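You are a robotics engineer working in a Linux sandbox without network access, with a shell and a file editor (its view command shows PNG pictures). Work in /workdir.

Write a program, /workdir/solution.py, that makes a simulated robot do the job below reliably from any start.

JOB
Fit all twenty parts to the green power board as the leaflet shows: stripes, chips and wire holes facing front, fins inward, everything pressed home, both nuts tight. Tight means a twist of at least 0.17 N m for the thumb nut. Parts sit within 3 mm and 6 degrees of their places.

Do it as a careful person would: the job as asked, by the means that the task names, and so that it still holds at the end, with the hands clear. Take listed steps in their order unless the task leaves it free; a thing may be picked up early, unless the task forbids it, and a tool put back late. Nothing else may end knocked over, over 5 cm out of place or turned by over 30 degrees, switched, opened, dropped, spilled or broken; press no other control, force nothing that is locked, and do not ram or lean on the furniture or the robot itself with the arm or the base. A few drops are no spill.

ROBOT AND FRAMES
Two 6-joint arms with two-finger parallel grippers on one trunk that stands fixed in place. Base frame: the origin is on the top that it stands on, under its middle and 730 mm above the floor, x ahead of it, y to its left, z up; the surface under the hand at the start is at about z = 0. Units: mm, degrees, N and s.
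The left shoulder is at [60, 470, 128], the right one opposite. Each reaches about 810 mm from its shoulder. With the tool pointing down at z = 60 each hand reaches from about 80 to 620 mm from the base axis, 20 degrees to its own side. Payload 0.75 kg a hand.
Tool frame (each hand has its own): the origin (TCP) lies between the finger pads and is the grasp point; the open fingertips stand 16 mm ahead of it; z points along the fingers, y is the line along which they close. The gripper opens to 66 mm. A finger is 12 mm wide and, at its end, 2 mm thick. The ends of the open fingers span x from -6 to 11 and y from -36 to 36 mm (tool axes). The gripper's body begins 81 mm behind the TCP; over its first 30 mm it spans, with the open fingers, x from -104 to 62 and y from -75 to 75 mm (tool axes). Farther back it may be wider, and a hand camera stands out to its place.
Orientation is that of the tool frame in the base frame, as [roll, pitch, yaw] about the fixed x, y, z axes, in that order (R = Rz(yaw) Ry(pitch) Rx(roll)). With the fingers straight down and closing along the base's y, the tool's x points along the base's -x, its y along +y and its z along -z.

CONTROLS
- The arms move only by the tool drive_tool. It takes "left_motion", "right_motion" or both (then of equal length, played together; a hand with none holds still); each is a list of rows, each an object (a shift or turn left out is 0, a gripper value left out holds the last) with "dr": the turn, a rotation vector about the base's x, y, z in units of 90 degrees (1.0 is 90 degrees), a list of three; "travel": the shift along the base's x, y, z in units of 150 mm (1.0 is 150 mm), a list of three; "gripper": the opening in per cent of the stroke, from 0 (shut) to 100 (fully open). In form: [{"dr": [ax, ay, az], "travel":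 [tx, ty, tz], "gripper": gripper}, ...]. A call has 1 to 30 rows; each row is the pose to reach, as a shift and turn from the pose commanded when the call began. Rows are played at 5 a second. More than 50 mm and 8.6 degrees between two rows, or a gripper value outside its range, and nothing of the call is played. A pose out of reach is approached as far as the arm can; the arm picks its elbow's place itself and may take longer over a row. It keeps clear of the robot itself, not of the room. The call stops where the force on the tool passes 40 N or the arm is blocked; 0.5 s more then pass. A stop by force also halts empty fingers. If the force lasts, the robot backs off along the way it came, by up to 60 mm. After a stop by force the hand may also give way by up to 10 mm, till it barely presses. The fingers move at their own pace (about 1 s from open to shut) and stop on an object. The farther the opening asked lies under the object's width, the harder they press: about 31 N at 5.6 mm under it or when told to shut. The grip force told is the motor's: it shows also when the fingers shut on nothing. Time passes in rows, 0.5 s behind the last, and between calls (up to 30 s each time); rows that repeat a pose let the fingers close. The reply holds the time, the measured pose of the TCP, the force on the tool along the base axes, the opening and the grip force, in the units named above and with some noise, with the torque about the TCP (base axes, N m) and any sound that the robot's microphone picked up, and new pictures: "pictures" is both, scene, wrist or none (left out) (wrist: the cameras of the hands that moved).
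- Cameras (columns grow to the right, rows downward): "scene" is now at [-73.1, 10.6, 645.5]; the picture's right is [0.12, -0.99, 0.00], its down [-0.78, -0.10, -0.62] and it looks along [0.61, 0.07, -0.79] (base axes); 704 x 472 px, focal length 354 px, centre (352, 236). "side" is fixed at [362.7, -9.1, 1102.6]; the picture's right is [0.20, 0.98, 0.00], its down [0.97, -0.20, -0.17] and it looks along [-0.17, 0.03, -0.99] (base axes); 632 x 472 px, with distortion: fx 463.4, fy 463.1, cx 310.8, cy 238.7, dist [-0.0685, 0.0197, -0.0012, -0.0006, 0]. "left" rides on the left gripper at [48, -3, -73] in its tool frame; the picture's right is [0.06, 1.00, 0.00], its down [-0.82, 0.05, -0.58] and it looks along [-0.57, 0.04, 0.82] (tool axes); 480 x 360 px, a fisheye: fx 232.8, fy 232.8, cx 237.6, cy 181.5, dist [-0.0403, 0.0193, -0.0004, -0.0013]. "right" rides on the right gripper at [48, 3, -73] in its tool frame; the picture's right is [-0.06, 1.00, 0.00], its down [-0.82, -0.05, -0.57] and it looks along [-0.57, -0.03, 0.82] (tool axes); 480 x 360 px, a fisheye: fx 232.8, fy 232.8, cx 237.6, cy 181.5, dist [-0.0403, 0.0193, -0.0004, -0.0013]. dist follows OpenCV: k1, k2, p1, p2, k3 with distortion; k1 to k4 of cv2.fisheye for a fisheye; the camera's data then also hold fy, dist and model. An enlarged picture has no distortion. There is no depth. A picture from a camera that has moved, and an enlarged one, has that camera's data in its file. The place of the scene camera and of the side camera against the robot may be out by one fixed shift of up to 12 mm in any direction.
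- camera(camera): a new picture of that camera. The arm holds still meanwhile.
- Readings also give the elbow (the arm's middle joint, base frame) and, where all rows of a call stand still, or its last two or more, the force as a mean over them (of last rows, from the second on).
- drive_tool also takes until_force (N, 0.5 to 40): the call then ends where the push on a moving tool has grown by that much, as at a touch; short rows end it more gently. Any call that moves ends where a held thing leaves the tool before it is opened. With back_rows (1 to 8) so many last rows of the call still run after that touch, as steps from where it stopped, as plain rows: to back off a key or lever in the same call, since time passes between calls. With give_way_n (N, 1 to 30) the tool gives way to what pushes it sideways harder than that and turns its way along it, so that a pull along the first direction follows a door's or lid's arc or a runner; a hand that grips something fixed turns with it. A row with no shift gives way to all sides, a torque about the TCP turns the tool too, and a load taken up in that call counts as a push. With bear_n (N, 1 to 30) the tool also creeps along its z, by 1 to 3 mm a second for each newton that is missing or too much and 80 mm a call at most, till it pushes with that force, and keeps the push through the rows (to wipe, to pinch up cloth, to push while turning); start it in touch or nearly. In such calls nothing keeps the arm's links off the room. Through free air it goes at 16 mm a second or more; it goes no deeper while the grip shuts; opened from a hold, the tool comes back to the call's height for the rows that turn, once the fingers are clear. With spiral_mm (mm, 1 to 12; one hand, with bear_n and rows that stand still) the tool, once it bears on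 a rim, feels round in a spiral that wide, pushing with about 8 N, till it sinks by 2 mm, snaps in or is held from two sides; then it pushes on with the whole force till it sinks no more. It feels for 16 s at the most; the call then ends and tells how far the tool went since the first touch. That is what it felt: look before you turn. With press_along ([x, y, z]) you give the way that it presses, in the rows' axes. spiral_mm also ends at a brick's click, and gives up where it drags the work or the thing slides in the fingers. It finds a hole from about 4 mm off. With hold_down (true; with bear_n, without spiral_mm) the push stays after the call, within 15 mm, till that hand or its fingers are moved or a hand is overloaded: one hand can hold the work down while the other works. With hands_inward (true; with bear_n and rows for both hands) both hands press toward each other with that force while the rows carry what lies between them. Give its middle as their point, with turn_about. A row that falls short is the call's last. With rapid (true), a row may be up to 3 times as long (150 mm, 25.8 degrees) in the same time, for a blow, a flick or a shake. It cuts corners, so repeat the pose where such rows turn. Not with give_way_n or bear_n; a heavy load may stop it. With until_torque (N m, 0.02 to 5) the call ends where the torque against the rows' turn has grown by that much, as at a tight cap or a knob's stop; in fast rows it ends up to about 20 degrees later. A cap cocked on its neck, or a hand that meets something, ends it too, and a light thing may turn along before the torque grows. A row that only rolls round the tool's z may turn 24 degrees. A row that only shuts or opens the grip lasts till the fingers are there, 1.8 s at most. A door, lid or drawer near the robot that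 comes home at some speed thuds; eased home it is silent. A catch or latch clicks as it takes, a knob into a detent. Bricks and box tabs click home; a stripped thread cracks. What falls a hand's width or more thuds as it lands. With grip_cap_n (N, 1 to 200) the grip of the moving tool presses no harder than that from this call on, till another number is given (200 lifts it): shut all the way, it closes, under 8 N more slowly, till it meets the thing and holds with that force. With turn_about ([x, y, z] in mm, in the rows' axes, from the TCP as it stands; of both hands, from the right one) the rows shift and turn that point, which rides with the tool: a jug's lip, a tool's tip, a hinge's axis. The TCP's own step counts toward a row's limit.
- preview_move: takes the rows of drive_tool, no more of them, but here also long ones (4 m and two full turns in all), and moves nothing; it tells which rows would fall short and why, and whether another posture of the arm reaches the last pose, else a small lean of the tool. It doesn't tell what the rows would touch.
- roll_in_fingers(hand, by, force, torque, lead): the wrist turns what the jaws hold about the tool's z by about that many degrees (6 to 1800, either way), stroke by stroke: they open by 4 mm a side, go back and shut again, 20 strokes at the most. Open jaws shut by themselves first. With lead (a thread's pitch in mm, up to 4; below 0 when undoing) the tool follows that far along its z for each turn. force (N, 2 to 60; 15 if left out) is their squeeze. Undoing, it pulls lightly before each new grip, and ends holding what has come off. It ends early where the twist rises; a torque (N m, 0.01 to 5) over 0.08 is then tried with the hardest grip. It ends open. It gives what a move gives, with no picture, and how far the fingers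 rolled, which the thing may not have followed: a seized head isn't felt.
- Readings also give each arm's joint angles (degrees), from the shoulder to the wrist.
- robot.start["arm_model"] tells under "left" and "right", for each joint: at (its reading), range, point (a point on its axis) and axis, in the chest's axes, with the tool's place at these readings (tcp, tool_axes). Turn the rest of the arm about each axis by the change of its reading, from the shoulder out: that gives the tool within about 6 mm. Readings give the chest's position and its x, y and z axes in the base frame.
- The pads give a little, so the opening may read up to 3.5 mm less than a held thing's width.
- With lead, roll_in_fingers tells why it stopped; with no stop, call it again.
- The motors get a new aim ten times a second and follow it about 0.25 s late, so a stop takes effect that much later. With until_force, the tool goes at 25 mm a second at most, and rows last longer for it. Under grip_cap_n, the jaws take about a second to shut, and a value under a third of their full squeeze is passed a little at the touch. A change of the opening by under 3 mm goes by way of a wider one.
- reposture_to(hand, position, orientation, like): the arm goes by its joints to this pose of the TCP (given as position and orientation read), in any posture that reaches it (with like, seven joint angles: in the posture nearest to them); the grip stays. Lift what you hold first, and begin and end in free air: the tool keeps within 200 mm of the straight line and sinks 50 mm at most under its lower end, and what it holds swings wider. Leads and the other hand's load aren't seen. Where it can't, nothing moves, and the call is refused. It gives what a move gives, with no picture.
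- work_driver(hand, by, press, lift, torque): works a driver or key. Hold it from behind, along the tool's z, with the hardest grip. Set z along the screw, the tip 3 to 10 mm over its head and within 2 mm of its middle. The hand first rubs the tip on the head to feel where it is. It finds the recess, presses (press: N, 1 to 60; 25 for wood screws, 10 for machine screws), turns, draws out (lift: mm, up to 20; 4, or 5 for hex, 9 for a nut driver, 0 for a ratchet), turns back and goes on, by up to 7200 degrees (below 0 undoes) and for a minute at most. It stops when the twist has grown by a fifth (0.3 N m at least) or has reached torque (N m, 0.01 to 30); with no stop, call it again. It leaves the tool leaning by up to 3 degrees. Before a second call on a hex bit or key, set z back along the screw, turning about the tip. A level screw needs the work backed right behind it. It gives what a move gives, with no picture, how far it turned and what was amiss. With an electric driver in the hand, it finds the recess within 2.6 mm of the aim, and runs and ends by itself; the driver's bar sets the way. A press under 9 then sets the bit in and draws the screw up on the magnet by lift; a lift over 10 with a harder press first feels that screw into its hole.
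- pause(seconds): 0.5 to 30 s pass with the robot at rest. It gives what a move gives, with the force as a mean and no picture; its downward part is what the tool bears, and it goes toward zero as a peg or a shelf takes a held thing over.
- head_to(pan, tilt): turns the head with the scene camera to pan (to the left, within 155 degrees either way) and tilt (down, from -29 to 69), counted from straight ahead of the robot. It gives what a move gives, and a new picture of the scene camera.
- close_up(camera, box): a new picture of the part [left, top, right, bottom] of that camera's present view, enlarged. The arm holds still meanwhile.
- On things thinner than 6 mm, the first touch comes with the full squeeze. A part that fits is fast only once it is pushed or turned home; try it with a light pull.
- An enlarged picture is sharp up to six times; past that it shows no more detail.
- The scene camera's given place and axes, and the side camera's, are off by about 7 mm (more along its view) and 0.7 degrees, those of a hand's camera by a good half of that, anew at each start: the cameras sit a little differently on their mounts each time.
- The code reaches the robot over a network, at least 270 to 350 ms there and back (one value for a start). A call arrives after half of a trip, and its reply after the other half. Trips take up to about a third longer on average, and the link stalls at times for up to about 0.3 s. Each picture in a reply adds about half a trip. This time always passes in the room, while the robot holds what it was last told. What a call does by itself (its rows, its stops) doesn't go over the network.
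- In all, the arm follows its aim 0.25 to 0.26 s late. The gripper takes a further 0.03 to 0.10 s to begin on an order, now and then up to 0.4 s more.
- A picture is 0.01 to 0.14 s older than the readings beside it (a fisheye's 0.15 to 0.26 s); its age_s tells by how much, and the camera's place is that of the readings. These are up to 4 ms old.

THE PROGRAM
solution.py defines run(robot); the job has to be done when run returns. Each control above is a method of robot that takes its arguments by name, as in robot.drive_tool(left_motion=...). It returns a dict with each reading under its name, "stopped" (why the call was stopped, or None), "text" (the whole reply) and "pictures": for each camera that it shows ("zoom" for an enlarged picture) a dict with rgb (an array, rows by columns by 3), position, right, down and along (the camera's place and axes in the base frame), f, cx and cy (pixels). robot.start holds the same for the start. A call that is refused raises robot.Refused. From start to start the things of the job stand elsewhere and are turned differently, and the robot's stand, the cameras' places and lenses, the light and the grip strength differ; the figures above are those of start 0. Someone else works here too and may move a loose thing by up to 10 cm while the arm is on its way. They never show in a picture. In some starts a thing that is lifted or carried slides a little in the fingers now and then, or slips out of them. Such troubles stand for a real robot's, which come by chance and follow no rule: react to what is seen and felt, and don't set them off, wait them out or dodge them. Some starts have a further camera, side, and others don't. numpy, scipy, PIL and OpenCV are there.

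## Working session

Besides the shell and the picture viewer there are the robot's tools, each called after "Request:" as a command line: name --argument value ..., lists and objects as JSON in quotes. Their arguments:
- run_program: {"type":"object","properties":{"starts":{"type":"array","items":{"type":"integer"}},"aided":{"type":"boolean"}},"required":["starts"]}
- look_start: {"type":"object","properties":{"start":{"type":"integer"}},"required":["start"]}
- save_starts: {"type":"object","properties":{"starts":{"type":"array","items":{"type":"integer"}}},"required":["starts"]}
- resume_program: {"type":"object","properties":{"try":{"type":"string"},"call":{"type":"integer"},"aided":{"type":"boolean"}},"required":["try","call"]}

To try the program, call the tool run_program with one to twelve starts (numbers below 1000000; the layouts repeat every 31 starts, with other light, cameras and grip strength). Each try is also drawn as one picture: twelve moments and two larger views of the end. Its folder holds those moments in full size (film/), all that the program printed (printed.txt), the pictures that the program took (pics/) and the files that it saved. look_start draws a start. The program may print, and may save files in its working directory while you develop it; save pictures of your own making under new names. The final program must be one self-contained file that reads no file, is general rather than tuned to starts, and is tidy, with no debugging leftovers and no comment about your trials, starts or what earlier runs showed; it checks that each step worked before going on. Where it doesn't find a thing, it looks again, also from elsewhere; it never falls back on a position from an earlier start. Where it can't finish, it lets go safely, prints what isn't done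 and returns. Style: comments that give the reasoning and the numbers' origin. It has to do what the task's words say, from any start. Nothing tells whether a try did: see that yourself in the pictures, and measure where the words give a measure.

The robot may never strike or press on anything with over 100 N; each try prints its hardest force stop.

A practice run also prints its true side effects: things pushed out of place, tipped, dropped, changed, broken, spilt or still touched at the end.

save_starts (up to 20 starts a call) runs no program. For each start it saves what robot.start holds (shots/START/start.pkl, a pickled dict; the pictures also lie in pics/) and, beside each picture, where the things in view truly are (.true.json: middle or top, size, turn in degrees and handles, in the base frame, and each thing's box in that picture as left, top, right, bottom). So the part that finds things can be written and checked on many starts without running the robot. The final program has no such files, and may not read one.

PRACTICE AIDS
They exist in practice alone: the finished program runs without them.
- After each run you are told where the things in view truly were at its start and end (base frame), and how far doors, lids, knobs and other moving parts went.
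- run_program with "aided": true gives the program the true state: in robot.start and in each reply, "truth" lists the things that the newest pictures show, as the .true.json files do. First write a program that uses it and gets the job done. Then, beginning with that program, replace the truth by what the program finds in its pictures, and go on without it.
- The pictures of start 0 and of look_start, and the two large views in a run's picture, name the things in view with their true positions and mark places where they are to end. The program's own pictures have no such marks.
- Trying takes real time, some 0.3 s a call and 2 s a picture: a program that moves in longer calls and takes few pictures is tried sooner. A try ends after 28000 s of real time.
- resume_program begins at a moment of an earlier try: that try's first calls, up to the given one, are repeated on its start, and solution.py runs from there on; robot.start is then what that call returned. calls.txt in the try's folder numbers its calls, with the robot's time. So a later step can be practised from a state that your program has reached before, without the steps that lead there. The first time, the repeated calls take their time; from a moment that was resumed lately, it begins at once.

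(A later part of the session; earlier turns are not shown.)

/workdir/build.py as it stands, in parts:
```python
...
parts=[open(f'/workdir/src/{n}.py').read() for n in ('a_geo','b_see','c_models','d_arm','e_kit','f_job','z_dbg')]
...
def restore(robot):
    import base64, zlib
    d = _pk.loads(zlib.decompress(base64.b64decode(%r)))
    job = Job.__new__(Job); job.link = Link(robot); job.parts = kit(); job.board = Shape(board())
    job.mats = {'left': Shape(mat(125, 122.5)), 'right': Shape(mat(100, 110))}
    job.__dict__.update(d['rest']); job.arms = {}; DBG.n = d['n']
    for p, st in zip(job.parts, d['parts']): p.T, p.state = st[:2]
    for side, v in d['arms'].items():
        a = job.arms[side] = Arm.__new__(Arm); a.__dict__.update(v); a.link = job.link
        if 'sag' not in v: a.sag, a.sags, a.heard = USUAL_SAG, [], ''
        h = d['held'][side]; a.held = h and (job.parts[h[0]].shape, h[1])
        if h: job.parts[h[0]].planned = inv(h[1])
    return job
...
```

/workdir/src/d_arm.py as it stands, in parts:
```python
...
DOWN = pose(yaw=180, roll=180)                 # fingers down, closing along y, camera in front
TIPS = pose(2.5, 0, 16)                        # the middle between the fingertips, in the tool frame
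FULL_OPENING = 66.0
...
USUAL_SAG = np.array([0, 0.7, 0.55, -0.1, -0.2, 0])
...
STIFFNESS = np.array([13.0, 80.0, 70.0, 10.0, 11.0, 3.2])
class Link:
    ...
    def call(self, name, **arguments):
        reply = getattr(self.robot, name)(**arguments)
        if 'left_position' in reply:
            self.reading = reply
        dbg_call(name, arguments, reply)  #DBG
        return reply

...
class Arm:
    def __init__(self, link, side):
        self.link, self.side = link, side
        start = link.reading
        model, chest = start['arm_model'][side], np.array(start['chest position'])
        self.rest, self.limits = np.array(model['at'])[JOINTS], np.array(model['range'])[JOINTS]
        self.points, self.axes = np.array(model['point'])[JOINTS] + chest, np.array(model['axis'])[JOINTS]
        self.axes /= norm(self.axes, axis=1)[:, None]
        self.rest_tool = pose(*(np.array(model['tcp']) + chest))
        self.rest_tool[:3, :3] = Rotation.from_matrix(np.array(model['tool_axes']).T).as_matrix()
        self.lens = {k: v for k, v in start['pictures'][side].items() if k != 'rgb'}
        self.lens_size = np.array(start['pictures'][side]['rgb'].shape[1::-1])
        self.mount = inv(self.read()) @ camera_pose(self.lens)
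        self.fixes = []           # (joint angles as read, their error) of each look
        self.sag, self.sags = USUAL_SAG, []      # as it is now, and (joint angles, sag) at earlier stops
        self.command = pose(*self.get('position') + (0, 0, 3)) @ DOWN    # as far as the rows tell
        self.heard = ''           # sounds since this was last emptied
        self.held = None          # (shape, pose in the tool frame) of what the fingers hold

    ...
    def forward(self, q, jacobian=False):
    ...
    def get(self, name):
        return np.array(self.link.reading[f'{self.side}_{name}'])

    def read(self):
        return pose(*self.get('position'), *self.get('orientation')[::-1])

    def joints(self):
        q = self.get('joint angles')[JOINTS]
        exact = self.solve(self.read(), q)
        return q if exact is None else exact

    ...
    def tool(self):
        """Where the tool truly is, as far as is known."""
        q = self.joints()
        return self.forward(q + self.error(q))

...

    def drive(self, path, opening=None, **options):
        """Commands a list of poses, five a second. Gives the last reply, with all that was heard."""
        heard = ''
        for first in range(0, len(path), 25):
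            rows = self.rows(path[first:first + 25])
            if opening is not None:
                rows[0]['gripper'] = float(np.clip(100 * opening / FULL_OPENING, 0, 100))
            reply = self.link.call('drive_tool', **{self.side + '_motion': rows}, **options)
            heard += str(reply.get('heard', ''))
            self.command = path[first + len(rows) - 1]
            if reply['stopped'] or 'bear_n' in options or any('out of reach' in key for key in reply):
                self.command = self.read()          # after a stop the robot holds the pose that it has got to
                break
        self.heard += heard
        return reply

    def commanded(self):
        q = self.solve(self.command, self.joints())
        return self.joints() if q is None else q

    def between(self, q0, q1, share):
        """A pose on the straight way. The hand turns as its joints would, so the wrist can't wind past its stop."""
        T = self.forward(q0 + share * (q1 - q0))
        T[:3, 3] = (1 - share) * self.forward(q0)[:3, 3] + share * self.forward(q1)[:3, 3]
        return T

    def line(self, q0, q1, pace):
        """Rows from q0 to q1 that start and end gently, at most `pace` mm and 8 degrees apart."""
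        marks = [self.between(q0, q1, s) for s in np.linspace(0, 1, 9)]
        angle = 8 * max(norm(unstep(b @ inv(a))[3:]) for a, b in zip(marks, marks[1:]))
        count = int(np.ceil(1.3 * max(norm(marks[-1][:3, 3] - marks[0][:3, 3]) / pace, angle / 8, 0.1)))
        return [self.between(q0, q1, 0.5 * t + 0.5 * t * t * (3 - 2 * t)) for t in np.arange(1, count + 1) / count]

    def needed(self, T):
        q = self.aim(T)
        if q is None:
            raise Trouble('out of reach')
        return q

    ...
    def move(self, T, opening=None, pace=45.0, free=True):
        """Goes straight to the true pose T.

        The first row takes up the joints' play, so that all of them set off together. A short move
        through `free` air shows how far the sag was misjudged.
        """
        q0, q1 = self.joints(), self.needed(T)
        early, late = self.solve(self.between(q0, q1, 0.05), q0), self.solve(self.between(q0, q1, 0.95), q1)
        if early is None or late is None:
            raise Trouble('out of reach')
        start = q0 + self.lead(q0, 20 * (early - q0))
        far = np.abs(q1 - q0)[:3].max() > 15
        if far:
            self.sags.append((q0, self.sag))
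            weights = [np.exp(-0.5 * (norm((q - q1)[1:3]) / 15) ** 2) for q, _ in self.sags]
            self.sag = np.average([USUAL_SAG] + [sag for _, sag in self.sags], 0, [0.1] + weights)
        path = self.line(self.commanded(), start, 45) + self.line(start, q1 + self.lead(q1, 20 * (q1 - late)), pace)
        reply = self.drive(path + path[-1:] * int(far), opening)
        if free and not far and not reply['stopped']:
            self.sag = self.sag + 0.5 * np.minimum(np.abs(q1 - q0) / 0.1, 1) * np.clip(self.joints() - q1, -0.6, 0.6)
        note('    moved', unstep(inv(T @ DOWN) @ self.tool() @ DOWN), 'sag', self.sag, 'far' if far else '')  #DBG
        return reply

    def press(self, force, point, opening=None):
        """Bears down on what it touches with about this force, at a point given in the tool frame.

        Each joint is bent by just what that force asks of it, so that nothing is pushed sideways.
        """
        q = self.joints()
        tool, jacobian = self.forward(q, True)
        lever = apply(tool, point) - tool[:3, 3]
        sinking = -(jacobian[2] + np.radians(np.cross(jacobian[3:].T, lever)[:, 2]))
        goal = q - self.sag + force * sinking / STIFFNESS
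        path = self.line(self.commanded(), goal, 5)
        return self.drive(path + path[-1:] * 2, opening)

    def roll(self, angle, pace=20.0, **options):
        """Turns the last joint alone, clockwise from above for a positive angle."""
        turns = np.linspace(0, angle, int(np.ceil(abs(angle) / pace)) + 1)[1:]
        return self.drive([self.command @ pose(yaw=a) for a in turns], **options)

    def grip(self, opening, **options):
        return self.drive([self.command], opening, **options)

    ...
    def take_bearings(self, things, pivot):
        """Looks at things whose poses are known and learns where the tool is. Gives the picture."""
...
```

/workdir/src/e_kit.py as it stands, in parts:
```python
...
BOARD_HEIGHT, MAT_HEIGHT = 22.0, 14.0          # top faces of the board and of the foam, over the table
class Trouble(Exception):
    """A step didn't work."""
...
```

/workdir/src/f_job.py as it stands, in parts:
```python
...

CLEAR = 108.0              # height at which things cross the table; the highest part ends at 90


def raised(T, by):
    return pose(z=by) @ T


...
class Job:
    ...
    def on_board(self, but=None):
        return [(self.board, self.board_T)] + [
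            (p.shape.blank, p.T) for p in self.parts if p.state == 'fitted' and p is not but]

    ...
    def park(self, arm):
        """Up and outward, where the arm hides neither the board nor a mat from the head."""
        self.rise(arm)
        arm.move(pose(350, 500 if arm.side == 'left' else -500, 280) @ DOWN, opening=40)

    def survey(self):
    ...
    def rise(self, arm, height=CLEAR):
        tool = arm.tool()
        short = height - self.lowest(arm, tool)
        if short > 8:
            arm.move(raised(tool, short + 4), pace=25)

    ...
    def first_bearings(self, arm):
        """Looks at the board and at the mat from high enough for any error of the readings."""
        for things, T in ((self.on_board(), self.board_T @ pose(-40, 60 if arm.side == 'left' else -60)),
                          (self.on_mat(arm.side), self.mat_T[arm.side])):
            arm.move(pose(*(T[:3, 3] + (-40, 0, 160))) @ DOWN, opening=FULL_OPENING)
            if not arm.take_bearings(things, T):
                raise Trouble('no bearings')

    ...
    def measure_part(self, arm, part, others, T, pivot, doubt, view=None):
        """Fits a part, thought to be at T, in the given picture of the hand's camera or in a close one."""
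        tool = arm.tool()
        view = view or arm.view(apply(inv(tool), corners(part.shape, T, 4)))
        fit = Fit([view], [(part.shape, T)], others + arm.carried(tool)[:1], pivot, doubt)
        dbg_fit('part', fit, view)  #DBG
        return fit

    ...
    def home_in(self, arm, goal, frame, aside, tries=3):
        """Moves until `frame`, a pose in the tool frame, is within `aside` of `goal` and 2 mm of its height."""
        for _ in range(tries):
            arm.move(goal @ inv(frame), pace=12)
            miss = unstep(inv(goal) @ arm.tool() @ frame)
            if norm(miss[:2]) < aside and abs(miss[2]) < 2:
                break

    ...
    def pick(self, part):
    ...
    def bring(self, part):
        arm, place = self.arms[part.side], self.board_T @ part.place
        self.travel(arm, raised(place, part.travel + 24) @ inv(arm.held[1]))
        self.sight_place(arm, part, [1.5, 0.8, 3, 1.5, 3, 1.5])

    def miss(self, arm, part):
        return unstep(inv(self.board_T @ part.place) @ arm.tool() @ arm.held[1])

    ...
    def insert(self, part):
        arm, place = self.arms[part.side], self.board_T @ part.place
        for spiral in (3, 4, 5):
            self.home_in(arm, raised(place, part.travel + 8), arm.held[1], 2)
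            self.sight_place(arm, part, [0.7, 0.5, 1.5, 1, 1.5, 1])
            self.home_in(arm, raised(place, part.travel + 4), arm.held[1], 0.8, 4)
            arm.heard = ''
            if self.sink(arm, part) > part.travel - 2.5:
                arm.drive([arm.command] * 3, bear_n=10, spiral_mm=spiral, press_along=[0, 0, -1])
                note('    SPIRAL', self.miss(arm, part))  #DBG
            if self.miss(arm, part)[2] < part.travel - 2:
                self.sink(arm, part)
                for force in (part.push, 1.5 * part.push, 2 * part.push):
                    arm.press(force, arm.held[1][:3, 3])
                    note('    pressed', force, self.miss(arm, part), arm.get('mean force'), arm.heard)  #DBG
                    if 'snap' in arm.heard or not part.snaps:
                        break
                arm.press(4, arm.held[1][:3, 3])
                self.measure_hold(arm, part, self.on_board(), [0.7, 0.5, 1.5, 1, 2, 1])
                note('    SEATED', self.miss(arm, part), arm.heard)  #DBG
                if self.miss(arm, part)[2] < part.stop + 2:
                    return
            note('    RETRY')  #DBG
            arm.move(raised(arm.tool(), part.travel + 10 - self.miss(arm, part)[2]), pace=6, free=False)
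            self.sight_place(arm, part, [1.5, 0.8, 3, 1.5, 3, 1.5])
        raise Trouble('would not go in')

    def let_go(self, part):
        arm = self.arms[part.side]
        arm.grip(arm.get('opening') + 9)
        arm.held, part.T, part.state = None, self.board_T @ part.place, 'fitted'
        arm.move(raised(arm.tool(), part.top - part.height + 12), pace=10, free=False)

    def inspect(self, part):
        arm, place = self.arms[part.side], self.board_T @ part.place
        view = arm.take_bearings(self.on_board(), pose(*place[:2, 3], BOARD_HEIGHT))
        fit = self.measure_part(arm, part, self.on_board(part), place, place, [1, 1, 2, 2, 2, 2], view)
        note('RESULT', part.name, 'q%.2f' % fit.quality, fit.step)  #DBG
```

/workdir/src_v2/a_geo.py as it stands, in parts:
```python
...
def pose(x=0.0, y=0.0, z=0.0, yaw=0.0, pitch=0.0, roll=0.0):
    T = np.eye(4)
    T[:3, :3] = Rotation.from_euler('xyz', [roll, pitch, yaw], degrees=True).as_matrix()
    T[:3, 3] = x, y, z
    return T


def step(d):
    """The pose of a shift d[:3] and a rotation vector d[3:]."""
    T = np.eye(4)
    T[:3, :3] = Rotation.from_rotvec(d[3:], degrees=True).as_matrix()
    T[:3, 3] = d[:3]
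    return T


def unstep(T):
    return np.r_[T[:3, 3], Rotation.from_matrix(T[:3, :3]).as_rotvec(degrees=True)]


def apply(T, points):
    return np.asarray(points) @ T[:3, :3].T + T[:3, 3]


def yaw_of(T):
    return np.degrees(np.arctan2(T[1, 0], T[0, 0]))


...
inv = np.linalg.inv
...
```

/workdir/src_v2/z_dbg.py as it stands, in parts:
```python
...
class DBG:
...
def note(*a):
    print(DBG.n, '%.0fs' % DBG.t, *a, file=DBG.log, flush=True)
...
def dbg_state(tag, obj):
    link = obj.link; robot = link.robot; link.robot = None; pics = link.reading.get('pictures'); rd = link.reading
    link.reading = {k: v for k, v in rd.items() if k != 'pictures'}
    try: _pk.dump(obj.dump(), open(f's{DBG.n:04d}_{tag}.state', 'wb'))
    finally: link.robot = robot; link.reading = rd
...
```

```bash
cd /workdir; awk '$1>=309 && $1<=324' runs/021_start7/log.txt | sed -E 's/ \+- \[.*//; s/\[ +/[/g; s/  +/ /g; s/([0-9]\.[0-9][0-9])[0-9]+/\1/g' | cut -c1-260
```

```text
309 466s drive l 2 [362.2, 55.0, 93.1] F [7.9, -12.0, 1.2] o 32.5 0.1 
309 466s moved [0.45 -0.13 -1.93 0.12 -0.17 0.1 ] sag [0.1 1.29 0.53 -0.38 0.13 0.35] 
310 468s drive l 1 [362.6, 54.5, 93.3] F [6.1, -9.1, 0.3] o 20.3 33.0 
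311 470s drive l 5 [362.6, 54.5, 93.2] F [6.3, -7.7, 4.5] o 20.3 33.2 
312 473s drive l 15 {'until_torque': 0.15} [361.7, 53.3, 92.8] F [0.5, -0.8, -0.2] o 20.3 32.9 stopped in row 13 (left hand): the torque grew by the amount asked; the commanded pose is now the measured one
312 473s ROLLED -236.52 0.00 [0.16 0.15 -0.22] [0.5 -0.8 -0.2] [0.59 -0.06 5.01 0.29 -0.09] [1.67 -0.17 4.06 -0.14 -0.88]
313 475s drive l 1 [361.2, 52.9, 92.7] F [-0.4, 0.5, -0.5] o 32.2 0.0 
314 477s drive l 6 [361.2, 51.3, 94.7] F [-2.7, 1.3, -2.9] o 32.2 0.0 
315 480s drive l 12 [362.7, 49.2, 111.6] F [-1.4, 1.2, 1.9] o 32.2 0.1 
315 480s back [0.51 -5.75 23.54 -1.38 -1.19]
316 480s fit bearings q0.82 711 [0.24 -0.12 0.21 -0.11 -0.08 0.15] [0.24 -0.12 0.21 -0.11 -0.08 0.15]
317 480s fit part q0.69 216 [0.05 -0.22 -0.19 -0.38 -0. 0. ] 
317 480s nut at 0.13 [0.05 -0.22 -0.19 -0.38 -0. 0. ]
318 483s drive l 3 [366.1, 51.1, 113.6] F [6.6, -7.5, 2.4] o 32.2 0.0 
318 483s moved [-3.81 -3.98 18.64 1.28 0.78 1.07] sag [-0.2 1.59 0.23 -0.08 0.43 0.48] 
319 485s drive l 4 [363.0, 50.3, 109.1] F [7.5, -10.3, 1.0] o 32.2 0.0 
319 485s moved [-4.42 -0.74 14.12 1.08 0.36 0.18] sag [-0.31 1.89 -0.07 0.22 0.73 0.4 ] 
320 486s drive l 3 [362.6, 51.0, 107.4] F [7.9, -10.6, 1.7] o 32.2 0.1 
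320 486s moved [-3.69 -0.35 12.42 1.09 0.36 0.38] sag [-0.43 2.19 -0.37 0.52 1.03 0.42] 
321 488s drive l 1 [362.3, 50.9, 107.1] F [7.7, -10.5, 1.6] o 0.0 24.0 
322 490s drive l 4 [362.0, 48.9, 122.2] F [-6.3, 8.1, -3.3] o 0.0 24.2 
323 491s drive l 3 [362.3, 47.8, 126.2] F [-2.0, 4.6, -0.7] o 0.0 24.2 
323 491s TIGHTEN 144.2 -0.58 [-0.02 -0.1 0.02] 0.0 [362.3 47.8 126.2] 
324 492s drive l 3 [362.4, 47.5, 126.1] F [-4.7, 7.3, -2.4] o 0.0 24.0 
324 492s TIGHTEN 138.7 -1.12 [-0.12 -0.08 0.04] 0.0 [362.4 47.5 126.1] 
```

```bash
cd /workdir && cat > exp/e11.py <<'E'
STICK = np.array([0.27, 0.7, -0.5, 0.35, 0.45, 0.35])
def run(robot):
    job = restore(robot); part = job.parts[12]; arm = job.arms['left']
    spot = job.board_T @ part.place @ pose(0, 30)
    def off(): return unstep(inv(arm.command @ DOWN) @ arm.read() @ DOWN) * 0 + np.r_[arm.get('position') - arm.command[:3, 3], unstep(arm.read() @ inv(arm.command))[3:]]
    def shake():
        out = []
        for _ in range(2):
            q = arm.commanded()
            arm.drive([arm.forward(q + STICK * s * (-1) ** k) for k, s in enumerate(np.linspace(3, 0.8, 8))] + [arm.forward(q)])
            out.append(off())
        return np.mean(out, 0)
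    def rel(dz, **kw): return arm.drive([raised(arm.command, z) for z in np.linspace(0, dz, int(abs(dz) / 6) + 2)[1:]], **kw)
    arm.move(raised(arm.tool(), 15)); arm.move(raised(spot, 30) @ inv(arm.held[1]))
    A = shake(); note('A', A)
    for kind, lead in (('force', -1), ('force', 1), ('bear', -1), ('bear', 1), ('spiral', 1), ('spiral', -1)):
        h = job.miss(arm, part)[2]
        if lead < 0: rel(10 - h)
        else: rel(3 - h); rel(14)
        o0 = off(); note(kind, lead, 'height %.1f' % job.miss(arm, part)[2], 'offset at start', o0)
        if kind == 'force': r = rel(-35, until_force=6)
        elif kind == 'bear': r = arm.drive([arm.command] * 12, bear_n=8, press_along=[0, 0, -1])
        else: r = arm.drive([arm.command] * 3, bear_n=8, spiral_mm=1, press_along=[0, 0, -1])
        note('   stopped:', r['stopped'], job.miss(arm, part)[2], arm.get('force'))
        rel(30)
        B = shake(); note('   B', B, 'real command less mine', B - A)
        arm.command = arm.command.copy(); arm.command[:3, 3] += (B - A)[:3]; arm.command[:3, :3] = step(np.r_[0, 0, 0, (B - A)[3:]])[:3, :3] @ arm.command[:3, :3]
E
python build.py exp/e11.py runs/013_start7/s0232_over12.state
```

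```text
(no output)
```

Request:
resume_program --try "013_start7" --call 232

```text
start 7: the program ran to its end; ended at 446 s after 37 calls; force stops 0; side effects: pb nut1 is still touched; picture: runs/022_start7/film.png
truly, at the start (base frame, mm): transistor heat sink middle [333.0, 425.0, 32.0], turned -92.0 degrees; transistor heat sink middle [328.0, 294.0, 32.0], turned -92.0 degrees; cooling fan middle [397.0, 286.0, 39.0], turned -2.0 degrees; clamp bar middle [401.0, 407.0, 19.0], turned -92.0 degrees; film capacitor middle [273.0, 456.0, 24.0], turned -92.0 degrees; film capacitor middle [271.0, 387.0, 24.0], turned -92.0 degrees; large transformer middle [374.0, -266.0, 33.0], turned -94.0 degrees; small transformer middle [289.0, -381.0, 24.0], turned -94.0 degrees; ring choke middle [369.0, -353.0, 31.0], turned -4.0 degrees; relay middle [223.0, -373.0, 22.0], turned -94.0 degrees; thumb nut middle [268.0, 323.0, 22.0], turned -92.0 degrees; thumb nut middle [266.0, 263.0, 22.0], turned -92.0 degrees; striped capacitor middle [212.0, 459.0, 34.0], turned -92.0 degrees; striped capacitor middle [210.0, 396.0, 34.0], turned -2.0 degrees; striped capacitor middle [207.0, 332.0, 34.0], turned 88.0 degrees; striped capacitor middle [205.0, 269.0, 34.0], turned -92.0 degrees
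truly, at the end (base frame, mm): transistor heat sink middle [386.0, 80.0, 40.0], turned -90.0 degrees; transistor heat sink middle [334.0, 80.0, 40.0], turned 90.0 degrees; cooling fan middle [360.0, 145.0, 47.0], turned 90.0 degrees; clamp bar middle [360.0, 80.0, 69.0], turned -91.0 degrees; film capacitor middle [268.0, 458.0, 24.0], turned -92.0 degrees; film capacitor middle [265.0, 389.0, 24.0], turned -92.0 degrees; large transformer middle [374.0, -266.0, 33.0], turned -94.0 degrees; small transformer middle [289.0, -381.0, 24.0], turned -94.0 degrees; ring choke middle [369.0, -353.0, 31.0], turned -4.0 degrees; relay middle [223.0, -373.0, 22.0], turned -94.0 degrees; thumb nut middle [263.0, 324.0, 22.0], turned -92.0 degrees; thumb nut middle [355.0, 86.0, 94.0], turned -91.0 degrees; striped capacitor middle [206.0, 461.0, 34.0], turned -92.0 degrees; striped capacitor middle [204.0, 397.0, 34.0], turned -2.0 degrees; striped capacitor middle [202.0, 333.0, 34.0], turned 88.0 degrees; striped capacitor middle [200.0, 270.0, 34.0], turned -92.0 degrees
```

```bash
cd /workdir && r=$(ls runs | tail -1); echo $r; grep -v "  drive \|moved" runs/$r/log.txt | sed -E 's/ \+- \[.*//; s/\[ +/[/g; s/  +/ /g; s/([0-9]\.[0-9][0-9])[0-9]+/\1/g' | cut -c1-230
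```

```text
022_start7
236 339s A [-2.1 1.19 -17.69 1.53 1.33 -0.12]
237 341s force -1 height 16.2 offset at start [-2. 1.64 -11.45 1. 1. -0.12]
238 344s stopped: stopped in row 6 (left hand): the force on the tool changed by as much as was asked; the commanded pose now lies on the row's line, as far along as the tool got 0.43 [-5.4 6.9 -2.7]
241 351s B [1.2 -0.5 -5.8 0.77 0.51 0.1 ] real command less mine [3.3 -1.69 11.89 -0.76 -0.82 0.22]
243 354s force 1 height 17.2 offset at start [-3.6 2.79 -17.53 1.66 1.48 -0.02]
244 356s stopped: stopped in row 3 (left hand): the force on the tool changed by as much as was asked; the commanded pose now lies on the row's line, as far along as the tool got 14.04 [-3.8 4.6 -2.6]
247 363s B [1.4 -1.55 -3.25 0.07 0.07 -0.25] real command less mine [3.5 -2.74 14.44 -1.46 -1.26 -0.13]
248 365s bear -1 height 18.4 offset at start [-2.1 1.14 -9.43 0.84 0.75 -0.27]
249 369s stopped: None -0.17 [1.4 -1.7 11.5]
252 376s B [-1.3 1. -14.4 1.63 1.21 0.15] real command less mine [0.8 -0.19 3.29 0.11 -0.13 0.27]
254 379s bear 1 height 12.7 offset at start [-2.9 2.59 -22.54 1.83 1.73 -0.16]
255 382s stopped: None -0.21 [1.8 -1.5 10.5]
258 390s B [-0.25 2. -14. 1.22 0.84 0.2 ] real command less mine [1.85 0.81 3.69 -0.31 -0.49 0.32]
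260 393s spiral 1 height 14.7 offset at start [-3.15 1.39 -20.24 1.62 1.59 -0.11]
261 412s stopped: None -0.32 [8.1 -8.9 16.3]
264 419s B [-5.05 5.1 -22.05 2.27 1.84 -0.85] real command less mine [-2.95 3.91 -4.36 0.75 0.51 -0.73]
265 420s spiral -1 height 9.8 offset at start [-1.95 1.39 -17.06 1.6 1.4 -0.07]
266 439s stopped: None -0.07 [-2.8 2.5 8.4]
269 446s B [-2.65 2.55 -17.35 1.88 1.52 0.65] real command less mine [-0.55 1.36 0.34 0.35 0.19 0.77]
```

```bash
cd /workdir && cat > exp/e12.py <<'E'
STICK = np.array([0.27, 0.7, -0.5, 0.35, 0.45, 0.35])
def run(robot):
    job = restore(robot); part = job.parts[12]; arm = job.arms['left']; arm.held = None
    place = job.board_T @ part.place
    def off(): return np.r_[arm.get('position') - arm.command[:3, 3], unstep(arm.read() @ inv(arm.command))[3:]]
    def shake():
        out = []
        for _ in range(2):
            q = arm.commanded()
            arm.drive([arm.forward(q + STICK * s * (-1) ** k) for k, s in enumerate(np.linspace(3, 0.8, 8))] + [arm.forward(q)])
            out.append(off())
        return np.mean(out, 0)
    def resync(T):
        r = job.link.call('reposture_to', hand='left', position=T[:3, 3].tolist(), orientation=Rotation.from_matrix(T[:3, :3]).as_euler('xyz', degrees=True).tolist(), like=arm.get('joint angles').tolist())
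        arm.command = T; note('resync', off(), [l for l in r['text'].split('\n') if not l.startswith(('left_', 'right_', 'chest', 'head'))]); note('  shaken', shake())
    arm.command = arm.read(); arm.drive([raised(arm.command, z) for z in (10, 20, 30)])
    resync(raised(arm.command, 15)); resync(arm.command); resync(raised(arm.command, -3))
    arm.roll(arm.joints()[5] - 150)
    arm.sag = arm.joints() - arm.commanded(); arm.sag[5] = 0
    arm.take_bearings(job.on_board(), pose(*place[:2, 3], 22))
    for z in (20, 6.5):
        job.home_in(arm, pose(*apply(place, (0, 0, z)), yaw_of(arm.tool() @ DOWN)), pose(z=16) @ DOWN, 1.0, 4)
        arm.take_bearings(job.on_board(), pose(*place[:2, 3], 22))
    arm.grip(0); arm.press(2, (0, 0, 16))
    for k in range(30):
        r = arm.roll(3 if k < 10 else 8, pace=2)
        note('  TIGHTEN', '%.1f %.2f' % (arm.joints()[5], arm.commanded()[5] - arm.joints()[5]), arm.get('ft_torque'), arm.get('opening'), arm.get('position'), arm.heard)
    arm.grip(32)
E
python build.py exp/e12.py runs/013_start7/s0232_over12.state
```

```text
(no output)
```

Request:
resume_program --try "021_start7" --call 313

```text
start 7: the program ran to its end; ended at 558 s after 50 calls; force stops 0; side effects: none; picture: runs/023_start7/film.png
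truly, at the start (base frame, mm): transistor heat sink middle [333.0, 425.0, 32.0], turned -92.0 degrees; transistor heat sink middle [328.0, 294.0, 32.0], turned -92.0 degrees; cooling fan middle [397.0, 286.0, 39.0], turned -2.0 degrees; clamp bar middle [401.0, 407.0, 19.0], turned -92.0 degrees; film capacitor middle [273.0, 456.0, 24.0], turned -92.0 degrees; film capacitor middle [271.0, 387.0, 24.0], turned -92.0 degrees; large transformer middle [374.0, -266.0, 33.0], turned -94.0 degrees; small transformer middle [289.0, -381.0, 24.0], turned -94.0 degrees; ring choke middle [369.0, -353.0, 31.0], turned -4.0 degrees; relay middle [223.0, -373.0, 22.0], turned -94.0 degrees; thumb nut middle [268.0, 323.0, 22.0], turned -92.0 degrees; thumb nut middle [266.0, 263.0, 22.0], turned -92.0 degrees; striped capacitor middle [212.0, 459.0, 34.0], turned -92.0 degrees; striped capacitor middle [210.0, 396.0, 34.0], turned -2.0 degrees; striped capacitor middle [207.0, 332.0, 34.0], turned 88.0 degrees; striped capacitor middle [205.0, 269.0, 34.0], turned -92.0 degrees
truly, at the end (base frame, mm): transistor heat sink middle [387.0, 80.0, 40.0], turned -90.0 degrees; transistor heat sink middle [334.0, 80.0, 40.0], turned 90.0 degrees; cooling fan middle [360.0, 145.0, 47.0], turned 90.0 degrees; clamp bar middle [360.0, 81.0, 68.0], turned -91.0 degrees; film capacitor middle [268.0, 458.0, 24.0], turned -92.0 degrees; film capacitor middle [265.0, 389.0, 24.0], turned -92.0 degrees; large transformer middle [374.0, -266.0, 33.0], turned -94.0 degrees; small transformer middle [289.0, -381.0, 24.0], turned -94.0 degrees; ring choke middle [369.0, -353.0, 31.0], turned -4.0 degrees; relay middle [223.0, -373.0, 22.0], turned -94.0 degrees; thumb nut middle [263.0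, 324.0, 22.0], turned -92.0 degrees; thumb nut middle [360.0, 50.0, 81.0], turned 148.0 degrees; striped capacitor middle [206.0, 461.0, 34.0], turned -92.0 degrees; striped capacitor middle [204.0, 397.0, 34.0], turned -2.0 degrees; striped capacitor middle [202.0, 333.0, 34.0], turned 88.0 degrees; striped capacitor middle [200.0, 270.0, 34.0], turned -92.0 degrees
```

```bash
cd /workdir; r=$(ls runs | tail -1); echo $r; grep -v "  drive " runs/$r/log.txt | sed -E 's/ \+- \[.*//; s/\[ +/[/g; s/  +/ /g; s/([0-9]\.[0-9][0-9])[0-9]+/\1/g' | cut -c1-200
```

```text
023_start7
234 477s repos l 0 {'hand': 'left', 'position': [361.4, 53.0, 137.7], 'orientation': [-178.9, -0.69, 39.60], 'like': [54.4, 35.4, 0.0, 59.5, -0.7, 87.3, -85.9]} [360.0, 54.7, 123.6] F [-5.3, 8.2, -3.3
234 477s resync [-1.4 1.7 -14.1 1.3 0.94 0.12] ['time_s: 477.3']
236 483s shaken [-1.55 1.1 -14.95 1.55 0.95 0.03]
237 484s repos l 0 {'hand': 'left', 'position': [361.39, 53.00, 137.69], 'orientation': [-178.90, -0.69, 39.59], 'like': [54.5, 35.7, 0.0, 56.9, -0.8, 90.1, -85.9]} [360.2, 53.4, 123.7] F [2.8, -4.9, 
237 484s resync [-1.2 0.4 -14. 1.42 0.79 0.02] ['time_s: 483.8']
239 489s shaken [-0.05 1.45 -16.75 1.66 0.98 -0.12]
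240 490s repos l 0 {'hand': 'left', 'position': [361.39, 53.00, 134.69], 'orientation': [-178.90, -0.69, 39.59], 'like': [54.4, 35.9, 0.0, 57.1, -0.9, 90.1, -86.3]} [361.4, 54.5, 119.8] F [6.4, -7.1, 
240 490s resync [0. 1.5 -14.9 1.64 0.84 -0.17] ['time_s: 490.4']
242 496s shaken [-1.35 1.25 -17.25 1.77 1.07 -0.07]
244 499s fit bearings q0.85 667 [2.4 0.18 0.3 0.05 -0.42 -0.26] [2.4 0.18 0.3 0.05 -0.42 -0.26]
245 501s moved [-0.5 -0.75 0.49 0.01 -0.15 0.12] sag [0.03 1.69 0.21 -0.05 0.25 0.01] 
246 501s fit bearings q0.86 654 [-0.35 0.35 0.6 0.19 0.13 0.26] [-0.35 0.35 0.6 0.19 0.13 0.26]
247 503s moved [-0.9 -0.34 1.13 -0.04 0.24 0.04] sag [0.03 1.69 0.1 -0.01 0.25 0.01] 
248 505s moved [-0.19 -0.36 -0.88 -0.14 0.13 0.04] sag [0.03 1.69 0.22 -0.03 0.24 0.01] 
249 505s fit bearings q0.87 698 [0.39 -0.3 -0.55 -0.13 -0.16 0.03] [0.39 -0.3 -0.55 -0.13 -0.16 0.03]
252 510s TIGHTEN 147.0 -0.54 [0.16 0.15 0.05] 21.0 [362.5 54.7 94.3] 
253 511s TIGHTEN 143.9 -0.45 [0.08 0.03 0.04] 20.6 [362.4 54.2 94.3] 
254 512s TIGHTEN 141.4 -0.94 [-0.25 0.01 0.17] 20.3 [362.5 54.5 94.3] 
255 514s TIGHTEN 138.7 -1.25 [0.25 0.14 0.23] 20.3 [362.5 54.5 94.3] 
256 515s TIGHTEN 135.8 -1.33 [-0.06 0.19 0.25] 20.3 [362.6 54.5 94.3] 
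257 516s TIGHTEN 132.9 -1.43 [0.02 0.14 0.28] 20.3 [362.6 54.5 94.3] 
258 518s TIGHTEN 129.6 -1.13 [-0.26 -0.28 0.25] 20.3 [362.7 54.5 94.3] 
259 519s TIGHTEN 126.7 -1.32 [0.15 0.21 0.32] 20.3 [362.8 54.6 94.3] 
260 520s TIGHTEN 123.9 -1.45 [-0.01 0.22 0.34] 20.3 [362.8 54.6 94.3] 
261 521s TIGHTEN 120.9 -1.48 [-0.2 -0.12 0.29] 20.3 [362.9 54.6 94.3] 
262 523s TIGHTEN 113.3 -1.87 [0.04 0.09 0.38] 20.3 [363. 54.5 94.3] 
263 525s TIGHTEN 105.5 -2.08 [0.08 0.16 0.42] 20.3 [363.1 54.7 94.3] 
264 527s TIGHTEN 97.3 -1.84 [0.21 0.28 0.46] 20.3 [363.2 54.6 94.3] 
265 528s TIGHTEN 89.6 -2.20 [0.03 0.21 0.52] 20.3 [363.3 54.5 94.3] 
266 530s TIGHTEN 81.9 -2.46 [0.11 0.19 0.56] 20.6 [363.1 54.3 94.2] 
267 532s TIGHTEN 73.3 -1.86 [-0.17 -0.03 0.47] 21.3 [362.3 53.7 94.2] 
268 533s TIGHTEN 65.0 -1.58 [-0.03 -0.12 0.34] 21.7 [360.8 53.5 94.1] 
269 535s TIGHTEN 57.4 -2.00 [-0.01 -0.13 0.44] 21.3 [359.4 53.8 94. ] 
270 537s TIGHTEN 48.8 -1.35 [-0.09 -0.07 0.27] 20.3 [357.9 54.7 94.2] 
271 538s TIGHTEN 41.0 -1.54 [0.33 0.26 0.38] 19.9 [356.7 55.4 94.2] 
272 540s TIGHTEN 34.1 -2.70 [0.03 -0.05 0.63] 19.2 [355.6 56.3 94.3] 
273 542s TIGHTEN 26.5 -3.04 [-0.24 -0.03 0.7 ] 19.2 [356.2 57.2 94.1] 
274 544s TIGHTEN 18.4 -3.00 [0.28 0.16 0.76] 19.2 [356.6 58.1 94.3] 
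275 546s TIGHTEN 10.7 -3.23 [0.26 0.07 0.8 ] 19.2 [357.2 58.7 94.3] 
276 547s TIGHTEN 2.7 -3.30 [0.16 -0.23 0.75] 19.2 [358.1 59.2 94.2] 
277 549s TIGHTEN -6.4 -2.19 [0.3 0.08 0.56] 19.6 [359.4 58.6 94.3] 
278 550s TIGHTEN -15.0 -1.58 [-0.15 -0.07 0.3 ] 18.9 [360.6 59.7 94.2] 
279 552s TIGHTEN -22.9 -1.66 [-0.09 -0.05 0.41] 17.8 [361.3 61. 94.1] 
280 554s TIGHTEN -30.9 -1.70 [-0.07 0.14 0.37] 17.5 [361.9 62.2 94.2] 
281 556s TIGHTEN -37.1 -3.50 [-0.02 0.04 0.81] 17.1 [362.8 63. 94.2] 
```

```bash
cd /workdir && python - <<'E'
s=open('/workdir/src/d_arm.py').read()
a=s.index("    def drive(self"); b=s.index("    def commanded(self")
s=s[:a]+'''    def drive(self, path, opening=None, **options):
        """Commands a list of poses, five a second."""
        for first in range(0, len(path), 25):
            rows, trail = self.rows(path[first:first + 25]), self.commanded() - self.joints()
            if opening is not None:
                rows[0]['gripper'] = float(np.clip(100 * opening / FULL_OPENING, 0, 100))
            reply = self.link.call('drive_tool', **{self.side + '_motion': rows}, **options)
            self.heard += str(reply.get('heard', ''))
            self.command = path[first + len(rows) - 1]
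            # After a stop the command keeps about the lead that it had; after bearing it still presses.
            if reply['stopped'] or any('out of reach' in key for key in reply):
                self.command, self.adrift = self.forward(self.joints() + trail), True
                break
            if 'bear_n' in options:
                self.command, self.adrift = self.forward(self.pressing(options['bear_n'], TIPS[:3, 3])), True
        return reply

    def regain_command(self):
        """Rows only tell changes. In free air, a move to a pose in full makes the command known again."""
        T = self.forward(self.joints() - self.sag)
        turn = Rotation.from_matrix(T[:3, :3]).as_euler('xyz', degrees=True)
        try:
            self.link.call('reposture_to', hand=self.side, position=T[:3, 3].tolist(), orientation=turn.tolist(),
                           like=self.get('joint angles').tolist())
        except self.link.robot.Refused:
            return
        self.command, self.adrift = T, False

'''+s[b:]
s=s.replace('''        q0, q1 = self.joints(), self.needed(T)
''','''        if free and self.adrift:
            self.regain_command()
        q0, q1 = self.joints(), self.needed(T)
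''')
a=s.index("    def press(self"); b=s.index("    def roll(self")
s=s[:a]+'''    def pressing(self, force, point):
        """The command with which the hand bears down with this force, at a point in the tool frame.

        Each joint is bent by just what that force asks of it, so that nothing is pushed sideways.
        """
        q = self.joints()
        tool, jacobian = self.forward(q, True)
        lever = apply(tool, point) - tool[:3, 3]
        sinking = -(jacobian[2] + np.radians(np.cross(jacobian[3:].T, lever)[:, 2]))
        return q - self.sag + force * sinking / STIFFNESS

    def press(self, force, point=TIPS[:3, 3], opening=None):
        path = self.line(self.commanded(), self.pressing(force, point), 5)
        return self.drive(path + path[-1:] * 2, opening)

'''+s[b:]
s=s.replace("        self.heard = ''  ","        self.adrift = False       # whether a stop has left the command unsure\n        self.heard = ''  ")
open('/workdir/src/d_arm.py','w').write(s)

s=open('/workdir/src/f_job.py').read()
s=s.replace('''    def let_go(self, part):''','''    def stroke(self, arm):
        """Turns the gripped nut as far as the wrist goes. Tells whether it became tight."""
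        twist = 0.0
        while arm.joints()[5] > 8 - ROLL and arm.get('opening') > 15:
            if twist < 0.1 and not arm.roll(ROLL + arm.joints()[5], until_torque=0.15)['stopped']:
                break
            # A stop may have other causes, so the twist is read while the nut is turned on slowly.
            arm.roll(8, pace=3)
            twist, before = arm.get('ft_torque')[2], twist
            note('    twist', twist, arm.joints()[5], arm.get('opening'))  #DBG
            if min(twist, before) > TIGHT:
                return True
        return False

    def screw(self, part):
        """Runs the nut down with strokes of the wrist. The robot's own rolling wanders off so low a nut."""
        arm, place = self.arms[part.side], self.board_T @ part.place
        height, arm.held = part.stop, None
        for _ in range(16):
            tight = self.stroke(arm)
            arm.press(0, opening=34)
            if not tight:
                arm.roll(arm.joints()[5] - ROLL)
            view = arm.take_bearings(self.on_board(), pose(*place[:2, 3], BOARD_HEIGHT))
            T = raised(place, height)
            fit = self.measure_part(arm, part, self.on_board(), T, T, [0.3, 0.3, 1.5, 0.5, 0.5, 0.1], view)
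            height += fit.step[2]
            note('    nut at %.2f' % height, tight)  #DBG
            if tight and height < 1.2:
                return
            # The nut has to lie on the wrist's axis, which passes a little beside the fingertips' middle.
            goal = pose(*apply(place, (0, 0, height + 6.5)), yaw_of(arm.tool() @ DOWN))
            self.home_in(arm, goal, pose(z=TIPS[2, 3]) @ DOWN, 1.2, 4)
            arm.grip(0)
            arm.press(2)
        raise Trouble('would not screw down')

    def let_go(self, part):''')
s=s.replace('''        arm.grip(arm.get('opening') + 9)
''','''        if arm.held:
            arm.grip(arm.get('opening') + 9)
''')
s=s.replace('''the highest part ends at 90
''','''the highest part ends at 90
ROLL = 150.0               # how far the wrist rolls either way in a stroke; its stops lie at 175
TIGHT = 0.34               # N m: twice the twist asked for, since the reading holds the wrist's friction too
''')
s=s.replace("""                arm.drive([arm.command] * 3, bear_n=10, spiral_mm=spiral, press_along=[0, 0, -1])""","""                arm.drive([arm.command] * 3, bear_n=part.push, spiral_mm=spiral, press_along=[0, 0, -1])""")
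open('/workdir/src/f_job.py','w').write(s)
s=open('/workdir/build.py').read()
s=s.replace("a.heard = USUAL_SAG, [], ''","a.heard, a.adrift = USUAL_SAG, [], '', False")
open('/workdir/build.py','w').write(s)
E
cat > exp/full.py <<'E'
def run(robot):
    import traceback
    job = Job(robot)
    job.survey()
    seen, side = set(), None
    for k, part in enumerate(job.parts):
        arm = job.arms[part.side]
        if side and side != part.side:
            job.park(job.arms[side])
        side = part.side
        dbg_state(f'before{k}', job)
        try:
            if side not in seen:
                job.first_bearings(arm); seen.add(side)
            job.pick(part)
            job.bring(part)
            job.insert(part)
            if part.stop:
                job.screw(part)
            job.let_go(part)
            job.inspect(part)
        except Trouble as e:
            note('TROUBLE', part.name, e); print('TROUBLE', DBG.n, part.name, e)
            job.link.call('camera', camera='scene'); job.link.call('camera', camera=side)
            job.rise(arm)
            if arm.get('opening') > 0.3 and arm.get('gripper_force') > 5:
                arm.move(pose(170, 60 if side == 'left' else -60, 130) @ DOWN); arm.move(pose(170, 60 if side == 'left' else -60, 50) @ DOWN); arm.grip(60)
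            arm.held, part.state = None, 'lost'
    job.park(job.arms[side])
    job.link.call('camera', camera='scene')
E
python build.py exp/full.py
```

```text
(no output)
```

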